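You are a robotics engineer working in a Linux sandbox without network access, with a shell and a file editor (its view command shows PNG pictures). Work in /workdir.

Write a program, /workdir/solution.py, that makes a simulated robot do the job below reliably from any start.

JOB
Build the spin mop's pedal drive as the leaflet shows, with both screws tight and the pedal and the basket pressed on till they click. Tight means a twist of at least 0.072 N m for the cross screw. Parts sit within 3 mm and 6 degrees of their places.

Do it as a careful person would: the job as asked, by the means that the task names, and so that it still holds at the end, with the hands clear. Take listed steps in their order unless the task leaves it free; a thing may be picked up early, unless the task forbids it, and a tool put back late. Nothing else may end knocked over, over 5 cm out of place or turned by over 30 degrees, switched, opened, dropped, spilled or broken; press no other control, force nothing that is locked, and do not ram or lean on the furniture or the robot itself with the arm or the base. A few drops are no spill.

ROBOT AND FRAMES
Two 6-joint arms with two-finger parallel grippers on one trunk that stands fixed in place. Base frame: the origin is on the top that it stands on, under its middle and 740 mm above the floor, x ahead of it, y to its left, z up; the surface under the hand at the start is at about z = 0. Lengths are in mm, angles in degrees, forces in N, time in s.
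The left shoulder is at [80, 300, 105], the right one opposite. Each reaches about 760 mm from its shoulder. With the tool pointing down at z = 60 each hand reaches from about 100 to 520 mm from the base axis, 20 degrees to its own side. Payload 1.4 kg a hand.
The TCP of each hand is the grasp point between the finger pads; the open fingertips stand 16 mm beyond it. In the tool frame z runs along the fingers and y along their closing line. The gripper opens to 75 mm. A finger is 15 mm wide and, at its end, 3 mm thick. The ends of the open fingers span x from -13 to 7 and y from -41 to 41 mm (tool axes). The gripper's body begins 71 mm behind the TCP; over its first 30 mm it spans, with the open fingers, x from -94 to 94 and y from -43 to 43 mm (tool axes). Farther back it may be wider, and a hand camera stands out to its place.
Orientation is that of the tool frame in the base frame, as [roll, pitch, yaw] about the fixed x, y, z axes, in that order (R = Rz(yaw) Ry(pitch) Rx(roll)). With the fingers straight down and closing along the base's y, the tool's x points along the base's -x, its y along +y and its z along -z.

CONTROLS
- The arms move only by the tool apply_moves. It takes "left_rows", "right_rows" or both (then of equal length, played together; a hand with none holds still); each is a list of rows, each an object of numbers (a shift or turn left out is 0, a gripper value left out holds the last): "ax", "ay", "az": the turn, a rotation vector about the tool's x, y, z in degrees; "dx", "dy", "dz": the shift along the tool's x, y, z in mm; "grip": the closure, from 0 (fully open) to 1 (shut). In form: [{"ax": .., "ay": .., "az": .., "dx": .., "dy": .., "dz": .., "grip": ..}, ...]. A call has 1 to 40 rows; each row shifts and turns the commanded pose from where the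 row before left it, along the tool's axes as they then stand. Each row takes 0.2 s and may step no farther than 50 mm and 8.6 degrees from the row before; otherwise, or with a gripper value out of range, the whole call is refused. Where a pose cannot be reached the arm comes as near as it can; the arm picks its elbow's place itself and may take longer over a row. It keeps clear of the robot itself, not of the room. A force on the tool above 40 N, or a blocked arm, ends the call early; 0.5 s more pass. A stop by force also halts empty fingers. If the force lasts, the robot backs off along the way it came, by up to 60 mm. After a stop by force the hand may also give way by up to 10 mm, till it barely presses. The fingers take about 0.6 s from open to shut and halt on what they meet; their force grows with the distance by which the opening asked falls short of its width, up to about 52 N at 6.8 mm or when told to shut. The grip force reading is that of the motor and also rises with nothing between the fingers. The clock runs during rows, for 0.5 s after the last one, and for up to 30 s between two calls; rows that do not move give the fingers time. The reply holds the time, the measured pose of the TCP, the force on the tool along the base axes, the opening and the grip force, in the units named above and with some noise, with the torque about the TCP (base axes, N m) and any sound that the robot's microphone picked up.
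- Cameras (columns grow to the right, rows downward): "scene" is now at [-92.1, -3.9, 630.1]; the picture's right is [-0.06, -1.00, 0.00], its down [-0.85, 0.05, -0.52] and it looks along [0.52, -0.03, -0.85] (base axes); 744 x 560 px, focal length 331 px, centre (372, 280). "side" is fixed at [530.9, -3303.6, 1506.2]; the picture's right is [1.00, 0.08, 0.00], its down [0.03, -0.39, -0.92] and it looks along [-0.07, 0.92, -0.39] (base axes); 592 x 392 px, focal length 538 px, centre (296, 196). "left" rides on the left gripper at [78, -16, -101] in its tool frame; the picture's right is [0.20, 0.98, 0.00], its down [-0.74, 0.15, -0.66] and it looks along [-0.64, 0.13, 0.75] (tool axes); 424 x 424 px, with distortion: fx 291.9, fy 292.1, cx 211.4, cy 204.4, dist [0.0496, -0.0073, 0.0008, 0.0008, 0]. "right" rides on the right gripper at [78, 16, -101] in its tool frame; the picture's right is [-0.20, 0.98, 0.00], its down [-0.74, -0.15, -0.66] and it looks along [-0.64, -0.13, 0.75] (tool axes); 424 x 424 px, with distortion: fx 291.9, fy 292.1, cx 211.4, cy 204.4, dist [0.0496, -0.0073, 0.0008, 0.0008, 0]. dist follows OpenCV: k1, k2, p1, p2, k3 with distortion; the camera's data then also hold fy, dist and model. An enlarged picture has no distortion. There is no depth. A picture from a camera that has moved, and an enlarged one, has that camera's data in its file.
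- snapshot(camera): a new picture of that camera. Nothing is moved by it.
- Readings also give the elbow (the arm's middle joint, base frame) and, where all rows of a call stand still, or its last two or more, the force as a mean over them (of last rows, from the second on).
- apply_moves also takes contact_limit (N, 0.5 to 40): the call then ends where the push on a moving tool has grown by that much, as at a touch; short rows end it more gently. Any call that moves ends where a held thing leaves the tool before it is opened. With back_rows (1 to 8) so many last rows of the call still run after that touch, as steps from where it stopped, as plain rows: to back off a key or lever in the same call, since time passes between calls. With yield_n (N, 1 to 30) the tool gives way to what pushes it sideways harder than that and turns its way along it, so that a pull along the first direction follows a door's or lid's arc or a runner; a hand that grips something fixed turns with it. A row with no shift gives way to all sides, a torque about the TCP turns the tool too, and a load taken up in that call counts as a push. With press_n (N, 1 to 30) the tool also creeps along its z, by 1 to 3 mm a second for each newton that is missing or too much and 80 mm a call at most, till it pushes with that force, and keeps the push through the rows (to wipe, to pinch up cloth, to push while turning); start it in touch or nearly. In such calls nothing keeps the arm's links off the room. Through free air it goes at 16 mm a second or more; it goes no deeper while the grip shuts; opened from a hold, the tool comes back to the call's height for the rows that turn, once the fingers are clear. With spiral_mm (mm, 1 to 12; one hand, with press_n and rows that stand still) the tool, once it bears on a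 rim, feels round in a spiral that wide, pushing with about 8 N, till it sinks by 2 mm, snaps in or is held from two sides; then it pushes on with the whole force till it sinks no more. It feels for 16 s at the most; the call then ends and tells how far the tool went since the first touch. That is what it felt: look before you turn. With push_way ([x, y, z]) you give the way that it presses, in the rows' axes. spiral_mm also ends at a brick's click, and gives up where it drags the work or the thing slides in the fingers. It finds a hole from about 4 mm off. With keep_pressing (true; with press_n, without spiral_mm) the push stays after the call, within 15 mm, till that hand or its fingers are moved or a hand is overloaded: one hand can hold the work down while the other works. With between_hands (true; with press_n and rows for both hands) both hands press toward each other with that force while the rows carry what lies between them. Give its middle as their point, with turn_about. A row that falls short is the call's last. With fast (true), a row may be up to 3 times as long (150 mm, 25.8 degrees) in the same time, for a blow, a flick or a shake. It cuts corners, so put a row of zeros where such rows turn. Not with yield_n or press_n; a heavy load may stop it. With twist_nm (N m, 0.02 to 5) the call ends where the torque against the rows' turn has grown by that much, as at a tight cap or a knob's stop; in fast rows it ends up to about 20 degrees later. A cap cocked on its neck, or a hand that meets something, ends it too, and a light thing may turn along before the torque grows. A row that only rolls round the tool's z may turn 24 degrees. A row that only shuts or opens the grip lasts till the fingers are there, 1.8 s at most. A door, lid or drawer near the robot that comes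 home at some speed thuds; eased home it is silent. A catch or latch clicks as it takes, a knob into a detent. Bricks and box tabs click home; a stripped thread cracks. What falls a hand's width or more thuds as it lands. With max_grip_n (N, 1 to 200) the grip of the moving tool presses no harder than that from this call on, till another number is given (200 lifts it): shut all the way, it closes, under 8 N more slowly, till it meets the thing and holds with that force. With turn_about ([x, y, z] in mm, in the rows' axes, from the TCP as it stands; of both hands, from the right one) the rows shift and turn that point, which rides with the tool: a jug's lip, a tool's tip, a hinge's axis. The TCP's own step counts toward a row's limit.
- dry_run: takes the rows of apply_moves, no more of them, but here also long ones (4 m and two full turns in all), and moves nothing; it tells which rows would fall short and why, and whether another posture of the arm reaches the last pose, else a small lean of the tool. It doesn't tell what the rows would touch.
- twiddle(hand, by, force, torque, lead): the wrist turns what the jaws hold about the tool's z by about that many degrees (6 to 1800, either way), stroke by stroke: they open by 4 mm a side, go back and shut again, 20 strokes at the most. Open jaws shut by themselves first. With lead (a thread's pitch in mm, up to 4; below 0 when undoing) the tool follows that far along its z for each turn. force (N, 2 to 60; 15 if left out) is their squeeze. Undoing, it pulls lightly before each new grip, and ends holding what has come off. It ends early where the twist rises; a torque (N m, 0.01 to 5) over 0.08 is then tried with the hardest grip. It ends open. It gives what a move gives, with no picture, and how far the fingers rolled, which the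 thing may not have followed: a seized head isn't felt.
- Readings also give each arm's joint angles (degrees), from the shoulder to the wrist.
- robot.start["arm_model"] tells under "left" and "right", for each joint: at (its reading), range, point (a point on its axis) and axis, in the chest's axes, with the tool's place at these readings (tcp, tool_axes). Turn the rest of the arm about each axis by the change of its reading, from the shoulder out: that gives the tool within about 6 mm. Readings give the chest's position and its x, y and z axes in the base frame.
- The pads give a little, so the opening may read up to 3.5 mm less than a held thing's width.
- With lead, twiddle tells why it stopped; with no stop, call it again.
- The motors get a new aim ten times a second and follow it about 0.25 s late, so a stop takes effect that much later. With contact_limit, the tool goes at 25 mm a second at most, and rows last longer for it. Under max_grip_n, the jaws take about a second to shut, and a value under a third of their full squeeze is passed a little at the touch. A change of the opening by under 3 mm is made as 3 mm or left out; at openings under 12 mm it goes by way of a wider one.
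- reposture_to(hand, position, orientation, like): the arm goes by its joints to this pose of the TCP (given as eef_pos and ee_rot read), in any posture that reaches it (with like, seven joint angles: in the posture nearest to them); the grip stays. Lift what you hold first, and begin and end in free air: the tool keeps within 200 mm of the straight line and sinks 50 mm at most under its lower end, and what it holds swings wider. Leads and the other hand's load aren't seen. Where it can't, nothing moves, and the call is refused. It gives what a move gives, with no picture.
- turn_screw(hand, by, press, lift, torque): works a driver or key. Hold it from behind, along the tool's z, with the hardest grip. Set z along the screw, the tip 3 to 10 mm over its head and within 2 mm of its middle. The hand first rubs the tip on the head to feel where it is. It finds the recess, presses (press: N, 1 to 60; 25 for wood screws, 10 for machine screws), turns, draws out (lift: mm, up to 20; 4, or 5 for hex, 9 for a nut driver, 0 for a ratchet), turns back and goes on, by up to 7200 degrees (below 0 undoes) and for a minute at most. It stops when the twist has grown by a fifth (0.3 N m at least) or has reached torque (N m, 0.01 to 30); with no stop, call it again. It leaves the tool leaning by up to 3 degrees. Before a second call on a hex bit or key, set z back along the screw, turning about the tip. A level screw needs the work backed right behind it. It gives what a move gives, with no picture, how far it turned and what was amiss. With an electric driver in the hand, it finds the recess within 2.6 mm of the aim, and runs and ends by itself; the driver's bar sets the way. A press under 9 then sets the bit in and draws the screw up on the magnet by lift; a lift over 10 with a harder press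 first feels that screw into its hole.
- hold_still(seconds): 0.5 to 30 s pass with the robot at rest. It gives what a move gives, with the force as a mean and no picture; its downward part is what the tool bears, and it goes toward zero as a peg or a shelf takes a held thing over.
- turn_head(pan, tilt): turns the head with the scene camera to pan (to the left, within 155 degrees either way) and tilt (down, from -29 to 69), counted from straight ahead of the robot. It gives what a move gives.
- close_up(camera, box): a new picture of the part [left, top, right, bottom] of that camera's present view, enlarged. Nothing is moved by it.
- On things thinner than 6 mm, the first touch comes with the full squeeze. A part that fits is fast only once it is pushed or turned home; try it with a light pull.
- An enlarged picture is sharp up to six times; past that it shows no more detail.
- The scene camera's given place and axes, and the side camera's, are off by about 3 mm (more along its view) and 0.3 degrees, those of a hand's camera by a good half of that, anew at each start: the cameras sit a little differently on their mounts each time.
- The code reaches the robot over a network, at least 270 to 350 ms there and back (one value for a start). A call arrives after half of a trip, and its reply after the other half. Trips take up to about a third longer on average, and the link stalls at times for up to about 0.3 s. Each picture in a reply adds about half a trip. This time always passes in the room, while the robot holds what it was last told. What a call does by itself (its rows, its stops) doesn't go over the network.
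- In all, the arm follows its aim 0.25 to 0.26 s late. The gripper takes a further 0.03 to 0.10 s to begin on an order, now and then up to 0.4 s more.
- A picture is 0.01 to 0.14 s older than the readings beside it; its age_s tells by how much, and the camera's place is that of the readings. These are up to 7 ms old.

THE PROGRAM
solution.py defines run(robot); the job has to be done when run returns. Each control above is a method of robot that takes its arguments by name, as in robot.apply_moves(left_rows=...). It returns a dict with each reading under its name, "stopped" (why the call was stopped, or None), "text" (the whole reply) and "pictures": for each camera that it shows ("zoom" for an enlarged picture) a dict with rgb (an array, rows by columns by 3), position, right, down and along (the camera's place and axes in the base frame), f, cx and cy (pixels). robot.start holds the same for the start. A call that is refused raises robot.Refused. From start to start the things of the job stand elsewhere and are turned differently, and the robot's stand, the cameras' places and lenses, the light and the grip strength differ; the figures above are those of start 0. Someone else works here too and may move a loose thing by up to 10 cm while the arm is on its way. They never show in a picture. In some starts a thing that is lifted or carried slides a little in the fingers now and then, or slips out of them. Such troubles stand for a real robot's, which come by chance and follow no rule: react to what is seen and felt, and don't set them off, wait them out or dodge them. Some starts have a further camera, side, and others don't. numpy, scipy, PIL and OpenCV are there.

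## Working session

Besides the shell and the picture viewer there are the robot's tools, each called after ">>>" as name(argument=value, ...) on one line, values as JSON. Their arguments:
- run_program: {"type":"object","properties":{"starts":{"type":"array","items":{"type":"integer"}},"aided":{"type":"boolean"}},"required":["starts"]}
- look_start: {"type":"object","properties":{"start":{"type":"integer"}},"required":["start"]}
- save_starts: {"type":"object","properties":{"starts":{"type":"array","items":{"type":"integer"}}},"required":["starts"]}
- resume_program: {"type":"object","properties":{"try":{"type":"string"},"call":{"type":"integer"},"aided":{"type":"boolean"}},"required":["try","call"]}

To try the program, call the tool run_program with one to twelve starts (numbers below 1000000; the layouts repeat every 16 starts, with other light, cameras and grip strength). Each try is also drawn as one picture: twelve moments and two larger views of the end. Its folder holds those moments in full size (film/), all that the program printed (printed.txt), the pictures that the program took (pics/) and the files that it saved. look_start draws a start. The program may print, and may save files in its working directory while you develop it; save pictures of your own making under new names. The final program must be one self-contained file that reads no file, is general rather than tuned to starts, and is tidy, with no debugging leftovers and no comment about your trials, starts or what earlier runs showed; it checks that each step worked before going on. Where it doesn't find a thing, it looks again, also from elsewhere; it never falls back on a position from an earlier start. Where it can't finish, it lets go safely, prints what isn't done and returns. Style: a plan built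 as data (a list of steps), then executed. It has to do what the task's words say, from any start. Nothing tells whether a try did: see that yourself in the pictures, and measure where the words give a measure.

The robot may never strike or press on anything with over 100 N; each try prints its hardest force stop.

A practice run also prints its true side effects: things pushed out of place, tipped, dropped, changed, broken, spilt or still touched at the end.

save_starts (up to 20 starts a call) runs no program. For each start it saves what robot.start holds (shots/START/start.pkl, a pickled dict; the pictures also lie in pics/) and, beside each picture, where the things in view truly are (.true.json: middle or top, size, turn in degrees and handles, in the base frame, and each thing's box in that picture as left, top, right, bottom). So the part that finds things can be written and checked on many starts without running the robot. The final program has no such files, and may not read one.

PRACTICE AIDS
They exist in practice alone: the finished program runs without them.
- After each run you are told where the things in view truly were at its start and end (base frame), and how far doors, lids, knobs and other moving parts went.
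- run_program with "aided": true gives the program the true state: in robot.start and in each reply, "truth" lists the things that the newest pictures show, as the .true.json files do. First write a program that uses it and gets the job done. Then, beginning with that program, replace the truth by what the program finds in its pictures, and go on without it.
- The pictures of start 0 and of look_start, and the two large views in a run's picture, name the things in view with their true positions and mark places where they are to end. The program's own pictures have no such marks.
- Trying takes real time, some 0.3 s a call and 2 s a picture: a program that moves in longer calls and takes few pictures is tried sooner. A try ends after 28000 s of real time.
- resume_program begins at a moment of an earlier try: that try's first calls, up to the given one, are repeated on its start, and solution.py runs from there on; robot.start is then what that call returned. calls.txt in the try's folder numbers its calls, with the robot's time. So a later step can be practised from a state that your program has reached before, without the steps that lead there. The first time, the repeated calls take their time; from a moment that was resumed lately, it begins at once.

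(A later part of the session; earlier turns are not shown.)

```bash
cd /workdir; cat src/i_bench.py src/j_move.py
```

```text
# ---------------------------------------------------------------- knowing where things are

@dataclass(eq=False)
class Thing:
    """'place' is its pose on the table, or in its parent (a thing or a hand) while it rides on that; None while it is not known."""
    name: str
    kind: Kind
    place: np.ndarray = None
    parent: object = None
    spot: int = None
    tried: list = field(default_factory=list)

    @property
    def root(self):
        """The thing that bears it, or it itself."""
        return self.parent.root if isinstance(self.parent, Thing) else self

    @property
    def pose(self):
        return self.place if self.parent is None else self.parent.pose @ self.place

    @property
    def middle(self):
        return carry(self.pose, self.kind.shape.centre)

    def turned(self, axis, most, step=2.0):
        """Its pose, and those turned about an axis through its middle by up to 'most' degrees either way."""
        angles = radians(np.arange(0, most + 0.1, step))
        turns = pose(Rotation.from_rotvec(np.outer(np.r_[angles, -angles[1:]], axis)).as_matrix())
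        return pose(at=self.middle) @ turns @ pose(at=-self.middle) @ self.pose

    def put(self, place, parent=None):
        self.place, self.parent, self.spot = place, parent, None


def peaks(image, most, floor):
    """The rows and columns of an image's highest local maxima."""
    found = np.argwhere((image == cv2.dilate(image, np.ones((9, 9), np.uint8))) & (image > floor))
    return found[np.argsort(-image[tuple(found.T)])][:most]


def paint(mask, view, points):
    """Fills the outline that the points have in the view."""
    ahead = carry(inv(view.pose), points)
    ahead = ahead[ahead[:, 2] > 10]
    if len(ahead) > 2:
        cv2.fillConvexPoly(mask, cv2.convexHull(view.pixel(ahead).clip(-2e4, 2e4).round().astype(np.int32)), 1)


class Bench:
    """The robot's arms and cameras, and what they have found out about the things on the table."""
    GOOD = 0.6

    def __init__(self, robot):
        self.robot, self.model, self.clutter = robot, Calibration(robot.start), Clutter()
        self.arms = {hand: Arm(robot, hand, self.model) for hand in SIDES}
        self.lenses = {name: View(robot.start["pictures"][name], np.eye(4)) for name in ("scene", *SIDES)}
        table = kinds()
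        self.things = {name: Thing(name, table[name.rstrip(" 12")]) for name in (
            "leaflet", "housing", "cover", "basket", "white gear", "yellow gear", "spindle", "bar", "pedal", "screwdriver",
            "block", "rest", "spring", "screw 1", "screw 2")}
        self.things["spring"].put(shift(z=SPRING_ON_REST), self.things["rest"])

    def known(self, *but):
        return [thing for thing in self.things.values() if thing.place is not None and thing.root.place is not None and thing not in but]

    def other(self, arm):
        return next(other for other in self.arms.values() if other is not arm)

    def obstacles(self, arm, *but, planned=True):
        """What is in the way of an arm, with the other arm where it is planned to be or where it now is."""
        other = self.other(arm)
        frames = self.model.frames(other.hand, other.q[None] if not planned else FOLDED[None] if other.station is None else other.station)
        centres, radii = arm_balls(frames)
        balls = gripper_balls(other.hand, other.width)[-21:]
        centres = np.concatenate([centres, carry(frames[-1], np.r_[balls[:, :3], [[-8, 0, -10], [-30, 0, -45]]])], 1)
        placed = [(thing.kind.blocks, thing.pose) for thing in self.known(arm.load, *but)] + [(KEEP_OUT, np.eye(4))]
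        return Obstacles(placed, (np.concatenate(centres), np.tile(np.r_[radii, balls[:, 3], 45, 55], len(centres))), self.clutter)

    # ------------------------------------------------------------ taking pictures

    def camera(self, name):
        arm = self.arms.get(name)
        return self.model.camera(name, arm.q, arm.slack) if arm else self.model.camera(name)

    def viewed(self, name, picture):
        where = self.camera(name)
        clouds = [cloud for hand, arm in self.arms.items() if hand != name for cloud in arm_outlines(arm.frames, hand, arm.width)]
        clouds += [solid.corners for solid in MAST]
        return View(picture, where, self.lenses[name].white, [carry(inv(where), cloud) for cloud in clouds], name)

    def zoomed(self, name, corner, size):
        box = np.r_[corner, corner + size].round(2).tolist()
        return self.robot.close_up(camera=name, box=box)["pictures"]["zoom"]

    def picture(self, name, centre=None, radius=None):
        """A view of a ball around this centre, as near as the camera has it, or all that the camera sees."""
        lens = self.lenses[name]
        size, middle = lens.size.astype(float), lens.size / 2
        if centre is not None:
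            local = carry(inv(self.camera(name)), centre)
            spread = 2 * radius * lens.f * norm(local) / max(local[2], 30) ** 2
            size, middle = size * np.clip(spread / size.min(), 1 / 6, 1), lens.pixel(local)
        return self.viewed(name, self.zoomed(name, np.clip(middle - size / 2, 0, lens.size - size), size))

    def overview(self):
        """The scene camera's whole view, at twice the size."""
        half = self.lenses["scene"].size / 2
        tiles = [[self.zoomed("scene", half * [i, j], half) for i in (0, 1)] for j in (0, 1)]
        return self.viewed("scene", dict(tiles[0][0], rgb=np.vstack([np.hstack([t["rgb"] for t in row]) for row in tiles])))

    def hiding(self, view, thing, at):
        """The shapes that may stand between the camera and a thing near this point."""
        eye, others = view.pose[:3, 3], []
        way = unit(at - eye)
        for other in self.known(thing):
            along = (other.middle - eye) @ way
            aside = norm(other.middle - eye - along * way)
            if aside < other.kind.shape.radius + thing.kind.shape.radius and along < norm(at - eye) + 100:
                others.append((other.kind.shape, other.pose))
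        arm = self.arms.get(view.camera)
        return others + ([(fingers(arm.width), arm.pose)] if arm else [])

    # ------------------------------------------------------------ looking at things whose place is roughly known

    def fitted(self, view, thing, starts, reach, spread):
        held = isinstance(thing.parent, Arm)
        others = self.hiding(view, thing, carry(starts[0], thing.kind.shape.centre))
        axes = thing.parent.pose[:3, :3] if thing.parent else np.eye(3)
        return locate(view, thing.kind.shape, starts, reach, spread, others, axes, level=not held)

    def best_twin(self, thing, found):
        """The best of the fits that are whole teeth apart."""
        kind, others = thing.kind, self.hiding(found.view, thing, carry(found.pose, thing.kind.shape.centre))
        twins = [fit(found.view, kind.shape, found.pose @ spin(k * kind.period / kind.twins), doubt(0.3, 0.5), 0, others)
                 for k in range(1, kind.twins)]
        return max([found] + twins, key=lambda f: f.edges)

    def note(self, thing, found):
        """Takes in a fit of a thing that rests on the table."""
        frame = levelled(found.pose @ inv(thing.kind.lie))
        if thing.spot is None or np.abs(to_twist(inv(self.model.spot(thing.spot)) @ frame) * [1, 1, 0, 0, 0, 50]).max() > self.error(found.view.camera):
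            thing.spot = self.model.new_spot(frame, 20)
        covariance = found.covariance(thing.kind.shape)
        arm = self.arms.get(found.view.camera)
        q, slack = (arm.q, arm.slack) if arm else (np.zeros(6), np.zeros(6))
        thing.place = self.model.add(Sighting(found.view.camera, q, slack, found.local, covariance, thing.spot, thing.kind.lie))
        found.view.pose = self.camera(found.view.camera)
        for other in self.known(thing):
            if other.spot is not None:
                other.place = self.model.spot(other.spot) @ other.kind.lie

    def error(self, camera):
        """How far off, in mm, a thing may seem to this camera, by how well it is calibrated."""
        postures = len({tuple(s.q.round(1)) for s in self.model.sightings if s.camera == camera})
        return 5 if camera == "scene" else (45, 22, 14, 10, 7)[min(postures, 4)]

    def sight(self, camera, thing, reach=8, view=None):
        """Looks at a thing where it should rest on the table. Tells whether it is there."""
        view = view or self.picture(camera, thing.middle, thing.kind.shape.radius + reach + 4)
        spread = doubt(max(2, reach / 3), [0.12 * reach + 0.5] * 2 + [3])
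        found = self.fitted(view, thing, thing.turned(UP, 0.25 * reach), reach, spread)
        if self.GOOD / 2 < found.merit < 0.75:
            found = max(found, self.fitted(view, thing, [found.pose], 2, spread), key=lambda f: f.merit)
        if found.merit > self.GOOD and found.share > 0.2:
            self.note(thing, found)
        return found.merit > self.GOOD

    def sight_rider(self, view, thing, starts, reach, spread):
        """Looks at a thing that is held or lies on another one, and takes over its pose there. Tells whether it is there."""
        found = self.fitted(view, thing, starts, reach, spread)
        if found.merit > self.GOOD:
            shape, start = thing.kind.shape, min(starts, key=lambda T: norm(to_twist(inv(T) @ found.pose) * [1, 1, 1, 50, 50, 50]))
            prior = np.linalg.inv(stiffness_of(shape, start, spread, thing.parent.pose[:3, :3]))
            step = prior @ np.linalg.solve(prior + found.covariance(shape), to_twist(inv(start) @ found.pose))
            thing.place = inv(thing.parent.pose) @ start @ from_twist(step)
        return found.merit > self.GOOD

    def find_mount(self, arm):
        """Finds where the hand's camera sits, from how it sees the fingers."""
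        view = self.picture(arm.hand, arm.pose[:3, 3], arm.width / 2 + 22)
        found = locate(view, fingers(arm.width), [arm.pose], 6, doubt(3, 0.1), level=False)
        if found.outline > 0.3:
            eye = inv(found.local)[:3, 3]
            self.model.add_mount(arm.hand, eye + FINGERS_SEEM_NEARER * unit(eye))

    # ------------------------------------------------------------ searching

    def silhouettes(self, view, *but):
        mask = np.zeros(view.raw.shape[:2], np.uint8)
        for thing in self.known(*but):
            for block in thing.kind.blocks[:1 if thing.name == "leaflet" else None]:
                paint(mask, view, carry(thing.pose, block.corners))
        return cv2.dilate(mask, np.ones((2 * int(view.f / 130) + 1,) * 2, np.uint8))

    def find_leaflet(self, view):
        """Finds the leaflet by its three rows of four teal pictures, and then by its outline."""
        teal = blurred((view.tinted("teal") > 0.25).astype(np.float32), view.f / 70)
        inside = [(x, 0, z) for x in (-150, -50, 50, 150) for z in (48, 135, 210)]
        outside = [(x, 0, z) for x in (-150, -50, 50, 150) for z in (0, 275)] + [(x, 0, z) for x in (-225, 225) for z in (48, 135, 210)]
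        x, y, yaw = (grid.ravel() for grid in np.mgrid[200:900:16, -700:700:16, -1.6:1.6:0.1])
        poses = flat(x, y, yaw + np.arctan2(y, x) - pi / 2)
        column, row = view.project(carry(poses @ CARD, inside + outside)).clip(0, view.size - 1).astype(int).T
        best = poses[np.argmax(teal[row[:12], column[:12]].mean(0) - teal[row[12:], column[12:]].mean(0))]
        leaflet = self.things["leaflet"]
        found = self.fitted(view, leaflet, [best @ spin(angle) for angle in radians([0, -3, 3, -6, 6])], 15, doubt([9, 9, 1], [0.3, 0.3, 3]))
        leaflet.put(levelled(found.pose if found.merit > 0.4 else best))

    def table_top(self, view, grid):
        """Which points of a level grid the view shows on the table: within the hull of the grey ground before the wall."""
        pixels = view.project(grid)
        seen = view.shows(pixels) & (carry(inv(self.things["leaflet"].pose), grid)[..., 1] < 100)
        grey = cv2.erode((seen & (sample(view.strange, pixels) == 0)).astype(np.uint8), np.ones((5, 5)))
        _, labels, stats, _ = cv2.connectedComponentsWithStats(grey)
        hull, areas = np.zeros_like(grey), stats[:, cv2.CC_STAT_AREA] * (np.arange(len(stats)) > 0)
        if areas.any():
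            cv2.fillConvexPoly(hull, cv2.convexHull(cv2.findNonZero((areas > 0.2 * areas.max())[labels].astype(np.uint8))), 1)
        return seen & (hull > 0)

    def candidates(self, view, thing):
        """Places where the view shows a patch of about the thing's colour and size."""
        shape = thing.kind.shape
        cell = max(1.5, shape.radius / 12)
        x, y = np.mgrid[-120:900:cell, -800:800:cell]
        grid = np.dstack([x, y, np.full(x.shape, carry(thing.kind.lie, shape.centre)[2])])
        pixels = view.project(grid)
        usable = self.table_top(view, grid) & (sample(self.silhouettes(view, thing), pixels) == 0)
        patch = sample(view.tinted(shape.colour) if shape.colour else view.speckle, pixels)
        if thing.name == "basket":
            patch = np.maximum(patch - 0.35, sample(view.speckle, pixels))
        width = shape.radius / cell
        crowd = blurred(patch if shape.colour else np.maximum(patch, sample(view.strange, pixels)), 1.1 * width)
        lumps = blurred(patch * usable, 0.4 * width) - (0.8 if shape.colour else 1.5) * crowd
        return [grid[i, j] for i, j in peaks(lumps * usable, 6, 0.03)]

    def stands_out(self, found, shape):
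        """How much more the fitted outline of a metal thing is marked inside than the ground around it."""
        view, inside = found.view, np.zeros(found.view.raw.shape[:2], np.uint8)
        paint(inside, view, carry(found.pose, shape.corners))
        apart = cv2.distanceTransform(1 - inside, cv2.DIST_L2, 3) * found.local[2, 3] / view.f
        marks = norm(np.dstack(slopes(blurred(view.rgb, 1.0))), axis=2) / (view.rgb.mean(2) + 0.1) > 0.04 + 2 * view.grain
        return marks[inside > 0].mean() - 3 * (marks | (view.strange > 0))[(apart > 2.5) & (apart < 6)].mean()

    def search(self, view, thing):
        """Looks for a thing all over the view, and at the likely places closely. Tells whether it was found."""
        kind, metal = thing.kind, thing.kind.shape.colour is None
        turns = spin(np.linspace(0, kind.period, int(kind.period / radians(15 if metal else 5)) + 1, endpoint=False))
        centre = carry(kind.lie, kind.shape.centre) * [1, 1, 0]
        for point in self.candidates(view, thing):
            rough = self.fitted(view, thing, shift(*point[:2]) @ turns @ pose(at=-centre) @ kind.lie, 0.4 * kind.shape.radius,
                                doubt([4, 4, 1], [0.4, 0.4, 4]))
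            if rough.merit < (0.4 if metal else kind.least - 0.17):
                continue
            middle = carry(rough.pose, kind.shape.centre)
            near = self.picture(view.camera, middle, 1.3 * kind.shape.radius + 10)
            starts = shift(*middle) @ (turns if metal else turns[:1]) @ shift(*-middle) @ rough.pose
            thing.put(rough.pose)
            found = self.fitted(near, thing, starts, 4, doubt([3, 3, 1.5], [0.6, 0.6, 4]))
            if found.share > 0.4 and found.merit > kind.least and (not metal or found.merit + self.stands_out(found, kind.shape) > 1.25):
                thing.put(found.pose)
                self.note(thing, self.best_twin(thing, found))
                return True
            thing.put(None)
        return False

    def has_gone(self, view, thing):
        """Whether the thing's place is in plain view, and it is not there."""
        shown = Edges(view, thing.kind.shape, thing.pose, self.hiding(view, thing, thing.middle)).share
        return shown > 0.35 and not self.sight(view.camera, thing, 6)

    def survey(self, view):
        """Checks the loose things that the view should show, searches for the missing ones and maps the rest."""
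        if self.things["leaflet"].place is None:
            self.find_leaflet(view)
        loose = [thing for thing in self.things.values() if not thing.parent and thing.name != "leaflet"]
        for thing in loose:
            if thing.place is not None and self.has_gone(view, thing):
                thing.put(None)
        for thing in loose:
            if thing.place is None:
                self.search(view, thing)
        self.clutter.update(view, view.strange, self.silhouettes(view))


# ---------------------------------------------------------------- finding ways for the arms

PAST_FINGERS = spin(radians(-17), 0)


def strain(q):
    """How ill postures suit fine work; infinite where they cannot be had."""
    margin, cramped = degrees(leeway(q)), np.maximum(-q[..., 1] - 0.1, 0) * 4
    return np.where(margin > 2.5, 12 / np.maximum(margin, 1) + (q[..., 4] / 0.7) ** 2 + (q[..., 5] / 2.5) ** 2 + cramped ** 2, np.inf)


class Mover(Bench):
    """Takes the hands from place to place, clear of everything."""

    def __init__(self, robot):
        super().__init__(robot)
        self.dice, self.working = np.random.default_rng(0), "left"

    def room(self, arm, obstacles, q, width, load=None):
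        """The least room, beyond what it needs, that any part of the arm and of its load has in these postures."""
        frames, balls = self.model.frames(arm.hand, q), gripper_balls(arm.hand, width)
        if load:
            balls = np.r_[balls, np.pad(carry(load.place, load.kind.hull), ((0, 0), (0, 2)))]
        centres, radii = arm_balls(frames)
        points = np.concatenate([carry(frames[-1], balls[:, :3]), centres[..., 3:, :]], -2)
        return obstacles.room(points, np.r_[balls[:, 3] + balls[:, 4], radii[3:] + 12]).min(-1)

    def margin(self, arm):
        return 12 + self.error(arm.hand) / 2

    def threaded(self, arm, postures):
        """A path through these postures, in steps that start and end gently."""
        dense = np.concatenate([np.linspace(a, b, 25)[1:] for a, b in zip(postures, postures[1:])])
        dense = gaussian_filter1d(np.r_[[postures[0]] * 4, dense, [postures[-1]] * 4], 1.0, axis=0, mode="nearest")
        poses = self.model.frames(arm.hand, dense)[-1]
        steps = to_twist(inv(poses[:-1]) @ poses[1:])
        way = np.r_[0, np.cumsum(np.maximum(norm(steps[:, :3], axis=1) / 44, norm(steps[:, 3:], axis=1) / radians(7.5)))]
        speeds = next(v for v in (np.minimum(1, np.minimum(np.arange(n) + 1, n - np.arange(n)) / 4) for n in count(1)) if v.sum() >= way[-1])
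        return np.array([np.interp(np.cumsum(speeds) / speeds.sum() * way[-1], way, joint) for joint in dense.T]).T

    def way_to(self, arm, goal, width):
        """The lowest path to a posture that keeps a margin, which shrinks near its ends; None if every path is blocked."""
        obstacles, margin = self.obstacles(arm, planned=False), self.margin(arm)
        ends = np.array([arm.q, goal])
        end_room = self.room(arm, obstacles, ends, width, arm.load)
        end_places = self.model.frames(arm.hand, ends)[-1][:, :3, 3]
        lifts = [ends - radians([0, angle, 0, -angle / 3, 0, 0]) for angle in (0, 7, 14, 24)]
        tucks = [lifts[2] + share * (FOLDED - lifts[2]) * [0, 1, 1, 1, 1, 0] for share in (0.35, 0.7, 1)]
        choices = [[ends[0], *vias, ends[1]] for vias in lifts] + [[ends[0], lifts[2][0], *vias, lifts[2][1], ends[1]] for vias in tucks]
        choices += [[ends[0], *vias, ends[1]] for vias in tucks]
        vias = lifts[2] + self.dice.uniform(0, 1, (40, 1, 1)) * (tucks[2] - lifts[2]) + self.dice.normal(0, 0.25, (40, 1, 6))
        choices += [[ends[0], lifts[1][0], 0.7 * a + 0.3 * b, 0.3 * a + 0.7 * b, lifts[1][1], ends[1]] for a, b in vias]
        best, most = None, -np.inf
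        for postures in choices:
            path = self.threaded(arm, [ends[0], *np.clip(postures[1:-1], LOWEST + 0.03, HIGHEST - 0.03), ends[1]])
            if leeway(path).min() < 0:
                continue
            dense = np.r_[path, (path + np.r_[[arm.q], path[:-1]]) / 2]
            away = norm(self.model.frames(arm.hand, dense)[-1][:, None, :3, 3] - end_places, axis=2)
            room = self.room(arm, obstacles, dense, width, arm.load)
            spare = (room - np.minimum(margin, (end_room + 0.15 * away - 1).min(1))).min()
            if spare >= 0:
                return path
            if spare > most and (room > np.minimum(margin / 3, (end_room + 0.03 * away - 3).min(1))).all():
                best, most = path, spare
        return best

    def travel(self, arm, goal, width=None):
        """Takes the arm to a posture, after the other one has made way."""
        if leeway(goal) < 0:
            raise Trouble(f"the {arm.hand} hand cannot reach that far")
        other = self.other(arm)
        if other.station is None and np.abs(other.q - FOLDED)[:4].max() > 0.2:
            self.park(other)
        path = self.way_to(arm, goal, max(arm.width, width or 0))
        if path is None:
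            raise Trouble(f"the {arm.hand} hand has no free way")
        self.working = arm.hand
        if not arm.load:
            arm.refresh()
        arm.follow(path, width)

    def park(self, arm, swing=0.0):
        goal = FOLDED + [swing, 0, 0, 0, 0, 0]
        if np.abs(arm.q - goal).max() > 0.03:
            path = self.way_to(arm, goal, arm.width)
            if path is None:
                raise Trouble(f"the {arm.hand} arm cannot be folded up")
            arm.follow(path)

    def vantage(self, arm, point, distances, novelty=0.0, slants=(12, 62)):
        """A posture from which the hand's camera looks at the point, so many degrees off the vertical;
        'novelty' favours those that differ from earlier ones."""
        n = 12000
        heading, slant, roll = (radians(self.dice.uniform(*span, n)) for span in ((0, 360), slants, (70, 290)))
        looks, far = turn(2, heading) @ turn(0, pi + slant) @ turn(2, roll), self.dice.uniform(*distances, n)
        tools = pose(looks, point) @ shift(z=-far) @ PAST_FINGERS @ inv(self.model.mount(arm.hand))
        q, obstacles = arm.joints_for(tools), self.obstacles(arm)
        earlier = np.array([s.q for s in self.model.sightings if s.camera == arm.hand] or [arm.q])[-12:]
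        fresh = norm((q[:, None] - earlier) * [1, 1.5, 1.5, 1.5, 1.5, 0.7], axis=2).min(1)
        costs = strain(q) - novelty * np.fmin(fresh, 1.8) + far / 100 + 15 * np.maximum(lean_of(tools @ pose(DOWN)) - radians(35), 0)
        hidden = []
        for some in np.array_split(q[np.argsort(costs)[:np.isfinite(costs).sum()]], 20):
            for posture in some[self.room(arm, obstacles, some, arm.width, arm.load) > self.margin(arm)] if len(some) else ():
                ray = np.linspace(point, self.model.camera(arm.hand, posture)[:3, 3], 20)[5:]
                if obstacles.room(ray, 0).min() > 3:
                    return posture
                hidden.append(posture)
        if not hidden:
            raise Trouble(f"the {arm.hand} hand finds no place to look from")
        return hidden[0]

    def acquaint(self, arm):
        """Calibrates an arm by looking at the larger things from several postures."""
        foot = self.model.foot(arm.hand)[:3, 3]
        marks = [thing for thing in self.known() if not thing.parent and thing.kind.shape.colour and thing.kind.shape.radius > 25]
        large = sorted((thing for thing in marks if thing.name in ("housing", "cover")), key=lambda thing: norm(thing.middle - foot))
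        large = [thing for thing in large if norm(thing.middle - foot) < 560] or large[:1]
        for k in range(7):
            if self.error(arm.hand) < 8:
                return
            target = large[k % len(large)]
            self.travel(arm, self.vantage(arm, target.middle, (210, 300), novelty=4.0 * (k > 0)), 30)
            self.find_mount(arm)
            view = self.picture(arm.hand)
            if self.sight(arm.hand, target, self.error(arm.hand), view):
                for thing in marks:
                    if thing is not target and norm(view.project(thing.middle) - view.centre) < 0.36 * view.size[0]:
                        self.sight(arm.hand, thing, 12, view)
        raise Trouble(f"the {arm.hand} hand's camera does not make out the housing")

    def views(self):
        """Ever more views of the table: from the head with the arms swung aside, and then from the hands."""
        for swing in (0, -65, 50):
            for arm in self.arms.values():
                with suppress(Trouble):
                    self.park(arm, radians(swing) * SIDES[arm.hand])
            yield self.overview()
        for (far, bearing), arm in product(((260, 35), (420, 25), (420, -10), (230, -20), (400, -40), (190, 75), (200, -70)), self.arms.values()):
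            with suppress(Trouble):
                point = carry(foot_of(arm.hand) @ spin(radians(bearing) * SIDES[arm.hand]), far * X)
                self.travel(arm, self.vantage(arm, point, (280, 340)), 0)
                yield self.picture(arm.hand)

    def take_stock(self, wanted):
        """Surveys the table for as long as a wanted thing is missing."""
        for view in self.views():
            self.survey(view)
            if all(thing.root.place is not None for thing in wanted):
                return
```

```bash
cd /workdir; cat src/k_hand.py src/l_hand.py
```

```text
# ---------------------------------------------------------------- choosing how to hold a thing

@dataclass
class Hold:
    """A way to move a thing: the arm, the grasp, the tool's pose in the thing's frame and the thing's pose at the end."""
    cost: float
    arm: Arm = None
    grasp: Grasp = None
    tool: np.ndarray = None
    goal: np.ndarray = None


def cheapest(holds):
    return min(holds, key=lambda hold: hold.cost, default=Hold(np.inf))


def backed_off(thing, tools, height):
    """The tool's poses, drawn back along the fingers till their tips are so high over the thing."""
    top = carry(thing.pose, thing.kind.shape.corners)[:, 2].max()
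    return tools @ shift(z=np.maximum(top + height - carry(tools, [PAD_X, 0, TIP])[..., 2], 0) / np.minimum(tools[..., 2, 2], -0.3))


def awkward(arm, tools, others):
    """The cost of working at these poses, from which the tool must also get to the other ones."""
    q = arm.joints_for(tools)
    return strain(q) + 0.3 * strain(arm.joints_for(others)) + 2 * lean_of(tools @ pose(DOWN)) ** 2 + np.fmax(q[..., 1] - 0.9, 0)


def goal_costs(arm, goals, grasp, which, lift):
    """The cost of letting a thing down to each goal, and of swinging it there, with each of these poses of a grasp."""
    swung = (goals[..., None, :, :] @ spin(angle) @ grasp.poses[which] for angle in radians(grasp.swings))
    return np.mean([awkward(arm, tools, raised(tools, lift)) for tools in swung], axis=0)


class Chooser(Mover):
    """Weighs the ways in which the hands could take a thing and set it down."""
    GAP, LET_GO, DETOUR = 5.0, 2.0, 4.0

    def crowded(self, arm, obstacles, tools, others, width):
        """The cost of having little room at these poses and on the way to the other ones."""
        ends = arm.joints_for(tools), arm.joints_for(others)
        room = np.min([self.room(arm, obstacles, ends[0] + share * (ends[1] - ends[0]), width) for share in (0, 0.4, 1)], axis=0)
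        return np.where(room > -7, np.exp(-np.maximum(room, -7) / 2.5), np.inf)

    def pick_costs(self, arm, thing, grasp):
        """The cost of each of the grasp's poses; those near one that has failed cost more."""
        tools = thing.pose @ grasp.poses
        looks = backed_off(thing, tools, 30)
        costs = awkward(arm, tools, looks)
        can = np.isfinite(costs)
        if can.any():
            costs[can] += self.crowded(arm, self.obstacles(arm, thing), tools[can], looks[can], grasp.width + 2 * self.GAP)
        for hand, tool in thing.tried:
            costs += 3 * (hand == arm.hand) * np.exp(-(norm(to_twist(inv(tool) @ tools)[:, 3:], axis=1) / 0.6) ** 2)
        return costs

    def best_hold(self, arm, thing, grasp, pick_costs, goals, lift):
        """The arm's cheapest way to take the thing and to let it down by 'lift' mm to one of the goals."""
        can, best = np.flatnonzero(np.isfinite(pick_costs)), Hold(np.inf)
        tools = goals[:, None] @ grasp.poses[can]
        costs = pick_costs[can] + goal_costs(arm, goals, grasp, can, lift)
        order = np.argsort(costs, axis=None)[:min(np.isfinite(costs).sum(), 1500)]
        obstacles = self.obstacles(arm, thing)
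        for first in range(0, len(order), 100):
            i, j = np.unravel_index(order[first:first + 100], costs.shape)
            if costs[i[0], j[0]] > best.cost:
                break
            total = costs[i, j] + self.crowded(arm, obstacles, tools[i, j], raised(tools[i, j], lift), grasp.width + 2 * self.LET_GO)
            k = np.argmin(total)
            if total[k] < best.cost:
                best = Hold(total[k], arm, grasp, grasp.poses[can[j[k]]], goals[i[k]])
        return best

    def choose_hold(self, thing, goals, lift, grasp):
        return cheapest(self.best_hold(arm, thing, grasp, self.pick_costs(arm, thing, grasp), goals, lift) for arm in self.arms.values())

    def free_spots(self, thing, turns):
        """Poses in which the thing could lie on the table clear of all else, and the room that it would have there."""
        cell, corner = 5.0, np.array([-100.0, -700.0])
        grid = np.dstack([np.dstack(np.indices((180, 280))) * cell + corner, np.full((180, 280), 20.0)])
        rooms = self.obstacles(self.arms["left"], thing).room(grid, 0, over_table=False)
        lying = pose(at=-carry(thing.kind.lie, thing.kind.shape.centre) * [1, 1, 0]) @ thing.kind.lie
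        x, y = (axis.ravel() for axis in np.mgrid[140:480:20, -440:441:20])
        spots = (shift(x, y)[:, None] @ spin(np.linspace(0, 2 * pi, turns, endpoint=False)) @ lying).reshape(-1, 4, 4)
        i, j = np.moveaxis(((carry(spots, thing.kind.footprint)[..., :2] - corner) / cell).round().astype(int), -1, 0)
        room = rooms[i, j].min(1)
        return spots[room > 22], room[room > 22]

    def choose_relay(self, thing, goals, lift, last):
        """The best hold for laying the thing down on the table somewhere, from where the grasp 'last' takes it to a goal."""
        spots, room = self.free_spots(thing, 4 if last.yaws is ANY_WAY else 18)
        some = self.dice.permutation(len(spots))[:1200]
        spots, room, start = spots[some], room[some], (thing.place, thing.parent, thing.spot)
        picks = {(arm, grasp): self.pick_costs(arm, thing, grasp) for arm in self.arms.values() for grasp in thing.kind.grasps}

        def costs_at_spots(arm, grasp, before):
            few = np.argsort(before)[:24]
            tools = spots[:, None] @ grasp.poses[few]
            return (awkward(arm, tools, raised(tools, 40)) + before[few]).min(1)

        costs = np.min([costs_at_spots(*way, before) for way, before in picks.items()], axis=0) + np.exp(2 - room / 15)
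        costs += np.min([costs_at_spots(arm, last, goal_costs(arm, goals, last, ..., lift).min(0)) for arm in self.arms.values()], axis=0)
        holds, tried, thing.tried = [], thing.tried, []
        for spot in spots[np.argsort(costs)[:min(20, np.isfinite(costs).sum())]]:
            holds.append(cheapest(self.best_hold(arm, thing, grasp, before, spot[None], 40) for (arm, grasp), before in picks.items()))
            thing.put(spot)
            holds[-1].cost += self.choose_hold(thing, goals, lift, last).cost + self.DETOUR
            thing.place, thing.parent, thing.spot = start
        thing.tried = tried
        return cheapest(holds)
# ---------------------------------------------------------------- taking and setting down

class Lost(Trouble):
    """A thing is not where it was thought to be."""

    def __init__(self, thing):
        super().__init__(f"the {thing.name} is not where it was seen")
        self.thing = thing


class Handler(Chooser):
    """Picks things up and brings them somewhere."""
    IN_HAND, ASTRAY = doubt([1.2, 0.5, 1.0], [1.5, 3, 3]), doubt([2, 2, 2], 4)

    def in_sight(self, arm, thing, tool):
        """The share of the thing's edges that the hand's camera would have in sight with the tool at this pose."""
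        lens = self.lenses[arm.hand]
        lens.pose = tool @ self.model.mount(arm.hand)
        others = [(fingers(arm.width), tool)] + ([(arm.load.kind.shape, tool @ arm.load.place)] if arm.load else [])
        others += [(rider.kind.shape, rider.pose) for rider in self.known(thing) if rider.root is thing]
        return Edges(lens, thing.kind.shape, thing.pose, others, 100).share

    def peephole(self, arm, thing, tool):
        """A posture near this pose of the tool from which the camera sees the thing past the load."""
        angles = np.arange(12) * pi / 6
        tools = np.concatenate([[tool]] + [shift(far * cos(angles), far * sin(angles), 4) @ tool for far in (40, 80, 120, 160)])
        q = arm.joints_for(tools)
        if self.in_sight(arm, thing, tool) > 0.25:
            return q[0]
        can = np.flatnonzero(np.isfinite(strain(q)))
        can = can[self.room(arm, self.obstacles(arm), q[can], arm.width, arm.load) > 6] if len(can) else can
        return q[max(can, default=0, key=lambda k: min(self.in_sight(arm, thing, tools[k]), 0.4) - norm(tools[k] - tool) / 1000)]

    def see(self, arm, thing, reach):
        """Looks at a thing on the table, unless the fingers or their load hide it."""
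        if self.in_sight(arm, thing, arm.pose) > 0.2 and not any(self.sight(arm.hand, thing, far) for far in (reach, 2 * reach + 6)):
            raise Lost(thing)

    def see_spring(self, view):
        """Finds how the spring lies on its rest, and how its coil is turned."""
        spring, rest = self.things["spring"], self.things["rest"]
        others, rolls = self.hiding(view, spring, spring.middle), radians(np.arange(0, 360, 24))
        starts = rest.pose @ shift(x=np.array([-1, 1])[:, None], z=SPRING_ON_REST) @ spin(rolls, 1)
        found = max((fit(view, spring_shape(), T, doubt([0.6, 0.2, 0.2], [0.5, 8, 1]), 0.6, others, rest.pose[:3, :3])
                     for T in starts.reshape(-1, 4, 4)), key=lambda f: f.merit)
        place = inv(rest.pose) @ found.pose
        say('spring', found.merit, place[:3, 3], degrees(np.arctan2(place[0, 2], place[2, 2])))
        if found.merit < 0.4:
            raise Lost(spring)
        spring.kind.shape, spring.place = spring_shape(np.arctan2(place[0, 2], place[2, 2])), shift(np.clip(place[0, 3], -1, 1), 0, SPRING_ON_REST)

    def see_before_pick(self, arm, thing, reach):
        self.see(arm, thing.root, reach)
        if thing.parent:
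            view = self.picture(arm.hand, thing.middle, thing.kind.shape.radius + 6)
            if thing.parent.name == "rest":
                self.see_spring(view)
            elif not self.sight_rider(view, thing, [thing.pose], 3, self.ASTRAY):
                raise Lost(thing)

    def see_load(self, arm):
        """Finds how the load sits in the fingers."""
        thing = arm.load
        for reach, spread in ((3, self.IN_HAND), (10, 4 * self.IN_HAND)):
            view = self.picture(arm.hand, thing.middle, thing.kind.shape.radius + reach + 3)
            if arm.grips and self.sight_rider(view, thing, [thing.pose], reach, spread):
                return
        if not arm.grips:
            raise Trouble(f"the {thing.name} has slipped from the fingers")

    def reach_for(self, thing, hold):
        """Brings the open fingers around the thing. Fingertips that are to be near the table feel their way down to it."""
        arm, grasp = hold.arm, hold.grasp
        pinch, width = carry(inv(hold.tool), grasp.centre), grasp.width + 2 * self.GAP
        self.acquaint(arm)
        thing.tried.append((arm.hand, thing.pose @ hold.tool))
        if (thing.pose @ hold.tool)[2, 0] < -0.45:
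            self.travel(arm, self.vantage(arm, thing.middle, (170, 220)), width)
            self.see_before_pick(arm, thing, 12)
        self.travel(arm, arm.joints_for(backed_off(thing, thing.pose @ hold.tool, 30)), width)
        self.see_before_pick(arm, thing, 12)
        arm.hover(thing.pose @ hold.tool, 14)
        self.see_before_pick(arm, thing, 4)
        target = thing.pose @ hold.tool
        arm.settle(target, pinch, within=0.6)
        short = arm.sink(raised(target, -6), pinch, 1.0) - 6 if isinstance(grasp, HeadGrasp) else arm.sink(target, pinch)
        arm.relax()
        say('pick short', short, 'miss', carry(inv(target) @ arm.pose, pinch) - pinch)

    def pick(self, thing, hold):
        arm, grasp = hold.arm, hold.grasp
        self.reach_for(thing, hold)
        arm.grasp = grasp
        arm.set_fingers(0, grasp.force)
        say('closed', arm.width)
        if not arm.grips:
            self.withdraw(arm, thing, self.GAP)
            raise Trouble(f"the fingers missed the {thing.name}")
        held = inv(arm.pose) @ thing.pose
        twist = to_twist(held @ hold.tool)[3:] * [0, 1, 0]
        arm.load = thing
        thing.put(pose(at=carry(held, grasp.centre) * [1, 0, 1]) @ from_twist(np.r_[0, 0, 0, twist])
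                  @ pose(at=-carry(inv(hold.tool), grasp.centre)) @ inv(hold.tool), arm)
        arm.line(raised(arm.pose, 25), 8)
        self.see_load(arm)

    def withdraw(self, arm, thing, gap):
        arm.relax()
        arm.set_fingers(arm.grasp.width + 2 * gap)
        arm.rise(12)
        arm.line(backed_off(thing, arm.pose, 25), 6)

    def let_go(self, arm, parent):
        thing, arm.load = arm.load, None
        thing.put(inv(parent.pose) @ thing.pose if parent else levelled(thing.pose @ inv(thing.kind.lie)) @ thing.kind.lie, parent)
        self.withdraw(arm, thing, self.LET_GO)

    def lay_down(self, arm, place):
        thing = arm.load
        self.travel(arm, arm.joints_for(raised(place, 40) @ inv(thing.place)))
        self.see_load(arm)
        arm.hover(place @ inv(thing.place), 9)
        arm.sink(raised(place, -3) @ inv(thing.place), thing.place[:3, 3], 1.0)
        self.let_go(arm, None)
        thing.tried.clear()
        self.see(arm, thing, 8)

    def put_aside(self, arm):
        """Lays the load on the handiest free place of the table."""
        thing = arm.load
        spots, room = self.free_spots(thing, 18)
        tools = spots @ inv(thing.place)
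        costs = awkward(arm, tools, raised(tools, 40)) + np.exp(2 - room / 15) + norm(spots[:, :3, 3] - thing.middle, axis=1) / 300
        few = np.argsort(costs)[:min(200, np.isfinite(costs).sum())]
        if not len(few):
            raise Trouble(f"there is no room to lay the {thing.name} down")
        costs = costs[few] + self.crowded(arm, self.obstacles(arm), tools[few], raised(tools[few], 40), arm.width + 2 * self.LET_GO)
        tried = list(thing.tried)
        self.lay_down(arm, spots[few[np.argmin(costs)]])
        thing.tried = tried

    def fetch(self, thing, goals, lift, grasp):
        """Takes the thing in a hand so that it can get to one of the goals, by way of the table if need be."""
        for _ in range(3):
            hold = self.choose_hold(thing, goals, lift, grasp)
            relay = self.choose_relay(thing, goals, lift, grasp) if hold.cost > 9 and thing.name != "spring" else Hold(np.inf)
            say(thing.name, 'direct', hold.cost, 'relay', relay.cost)
            if hold.cost < relay.cost:
                self.pick(thing, hold)
                return hold
            if relay.arm is None:
                break
            self.pick(thing, relay)
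            self.lay_down(relay.arm, relay.goal)
        raise Trouble(f"no hand can bring the {thing.name} to its place")
```

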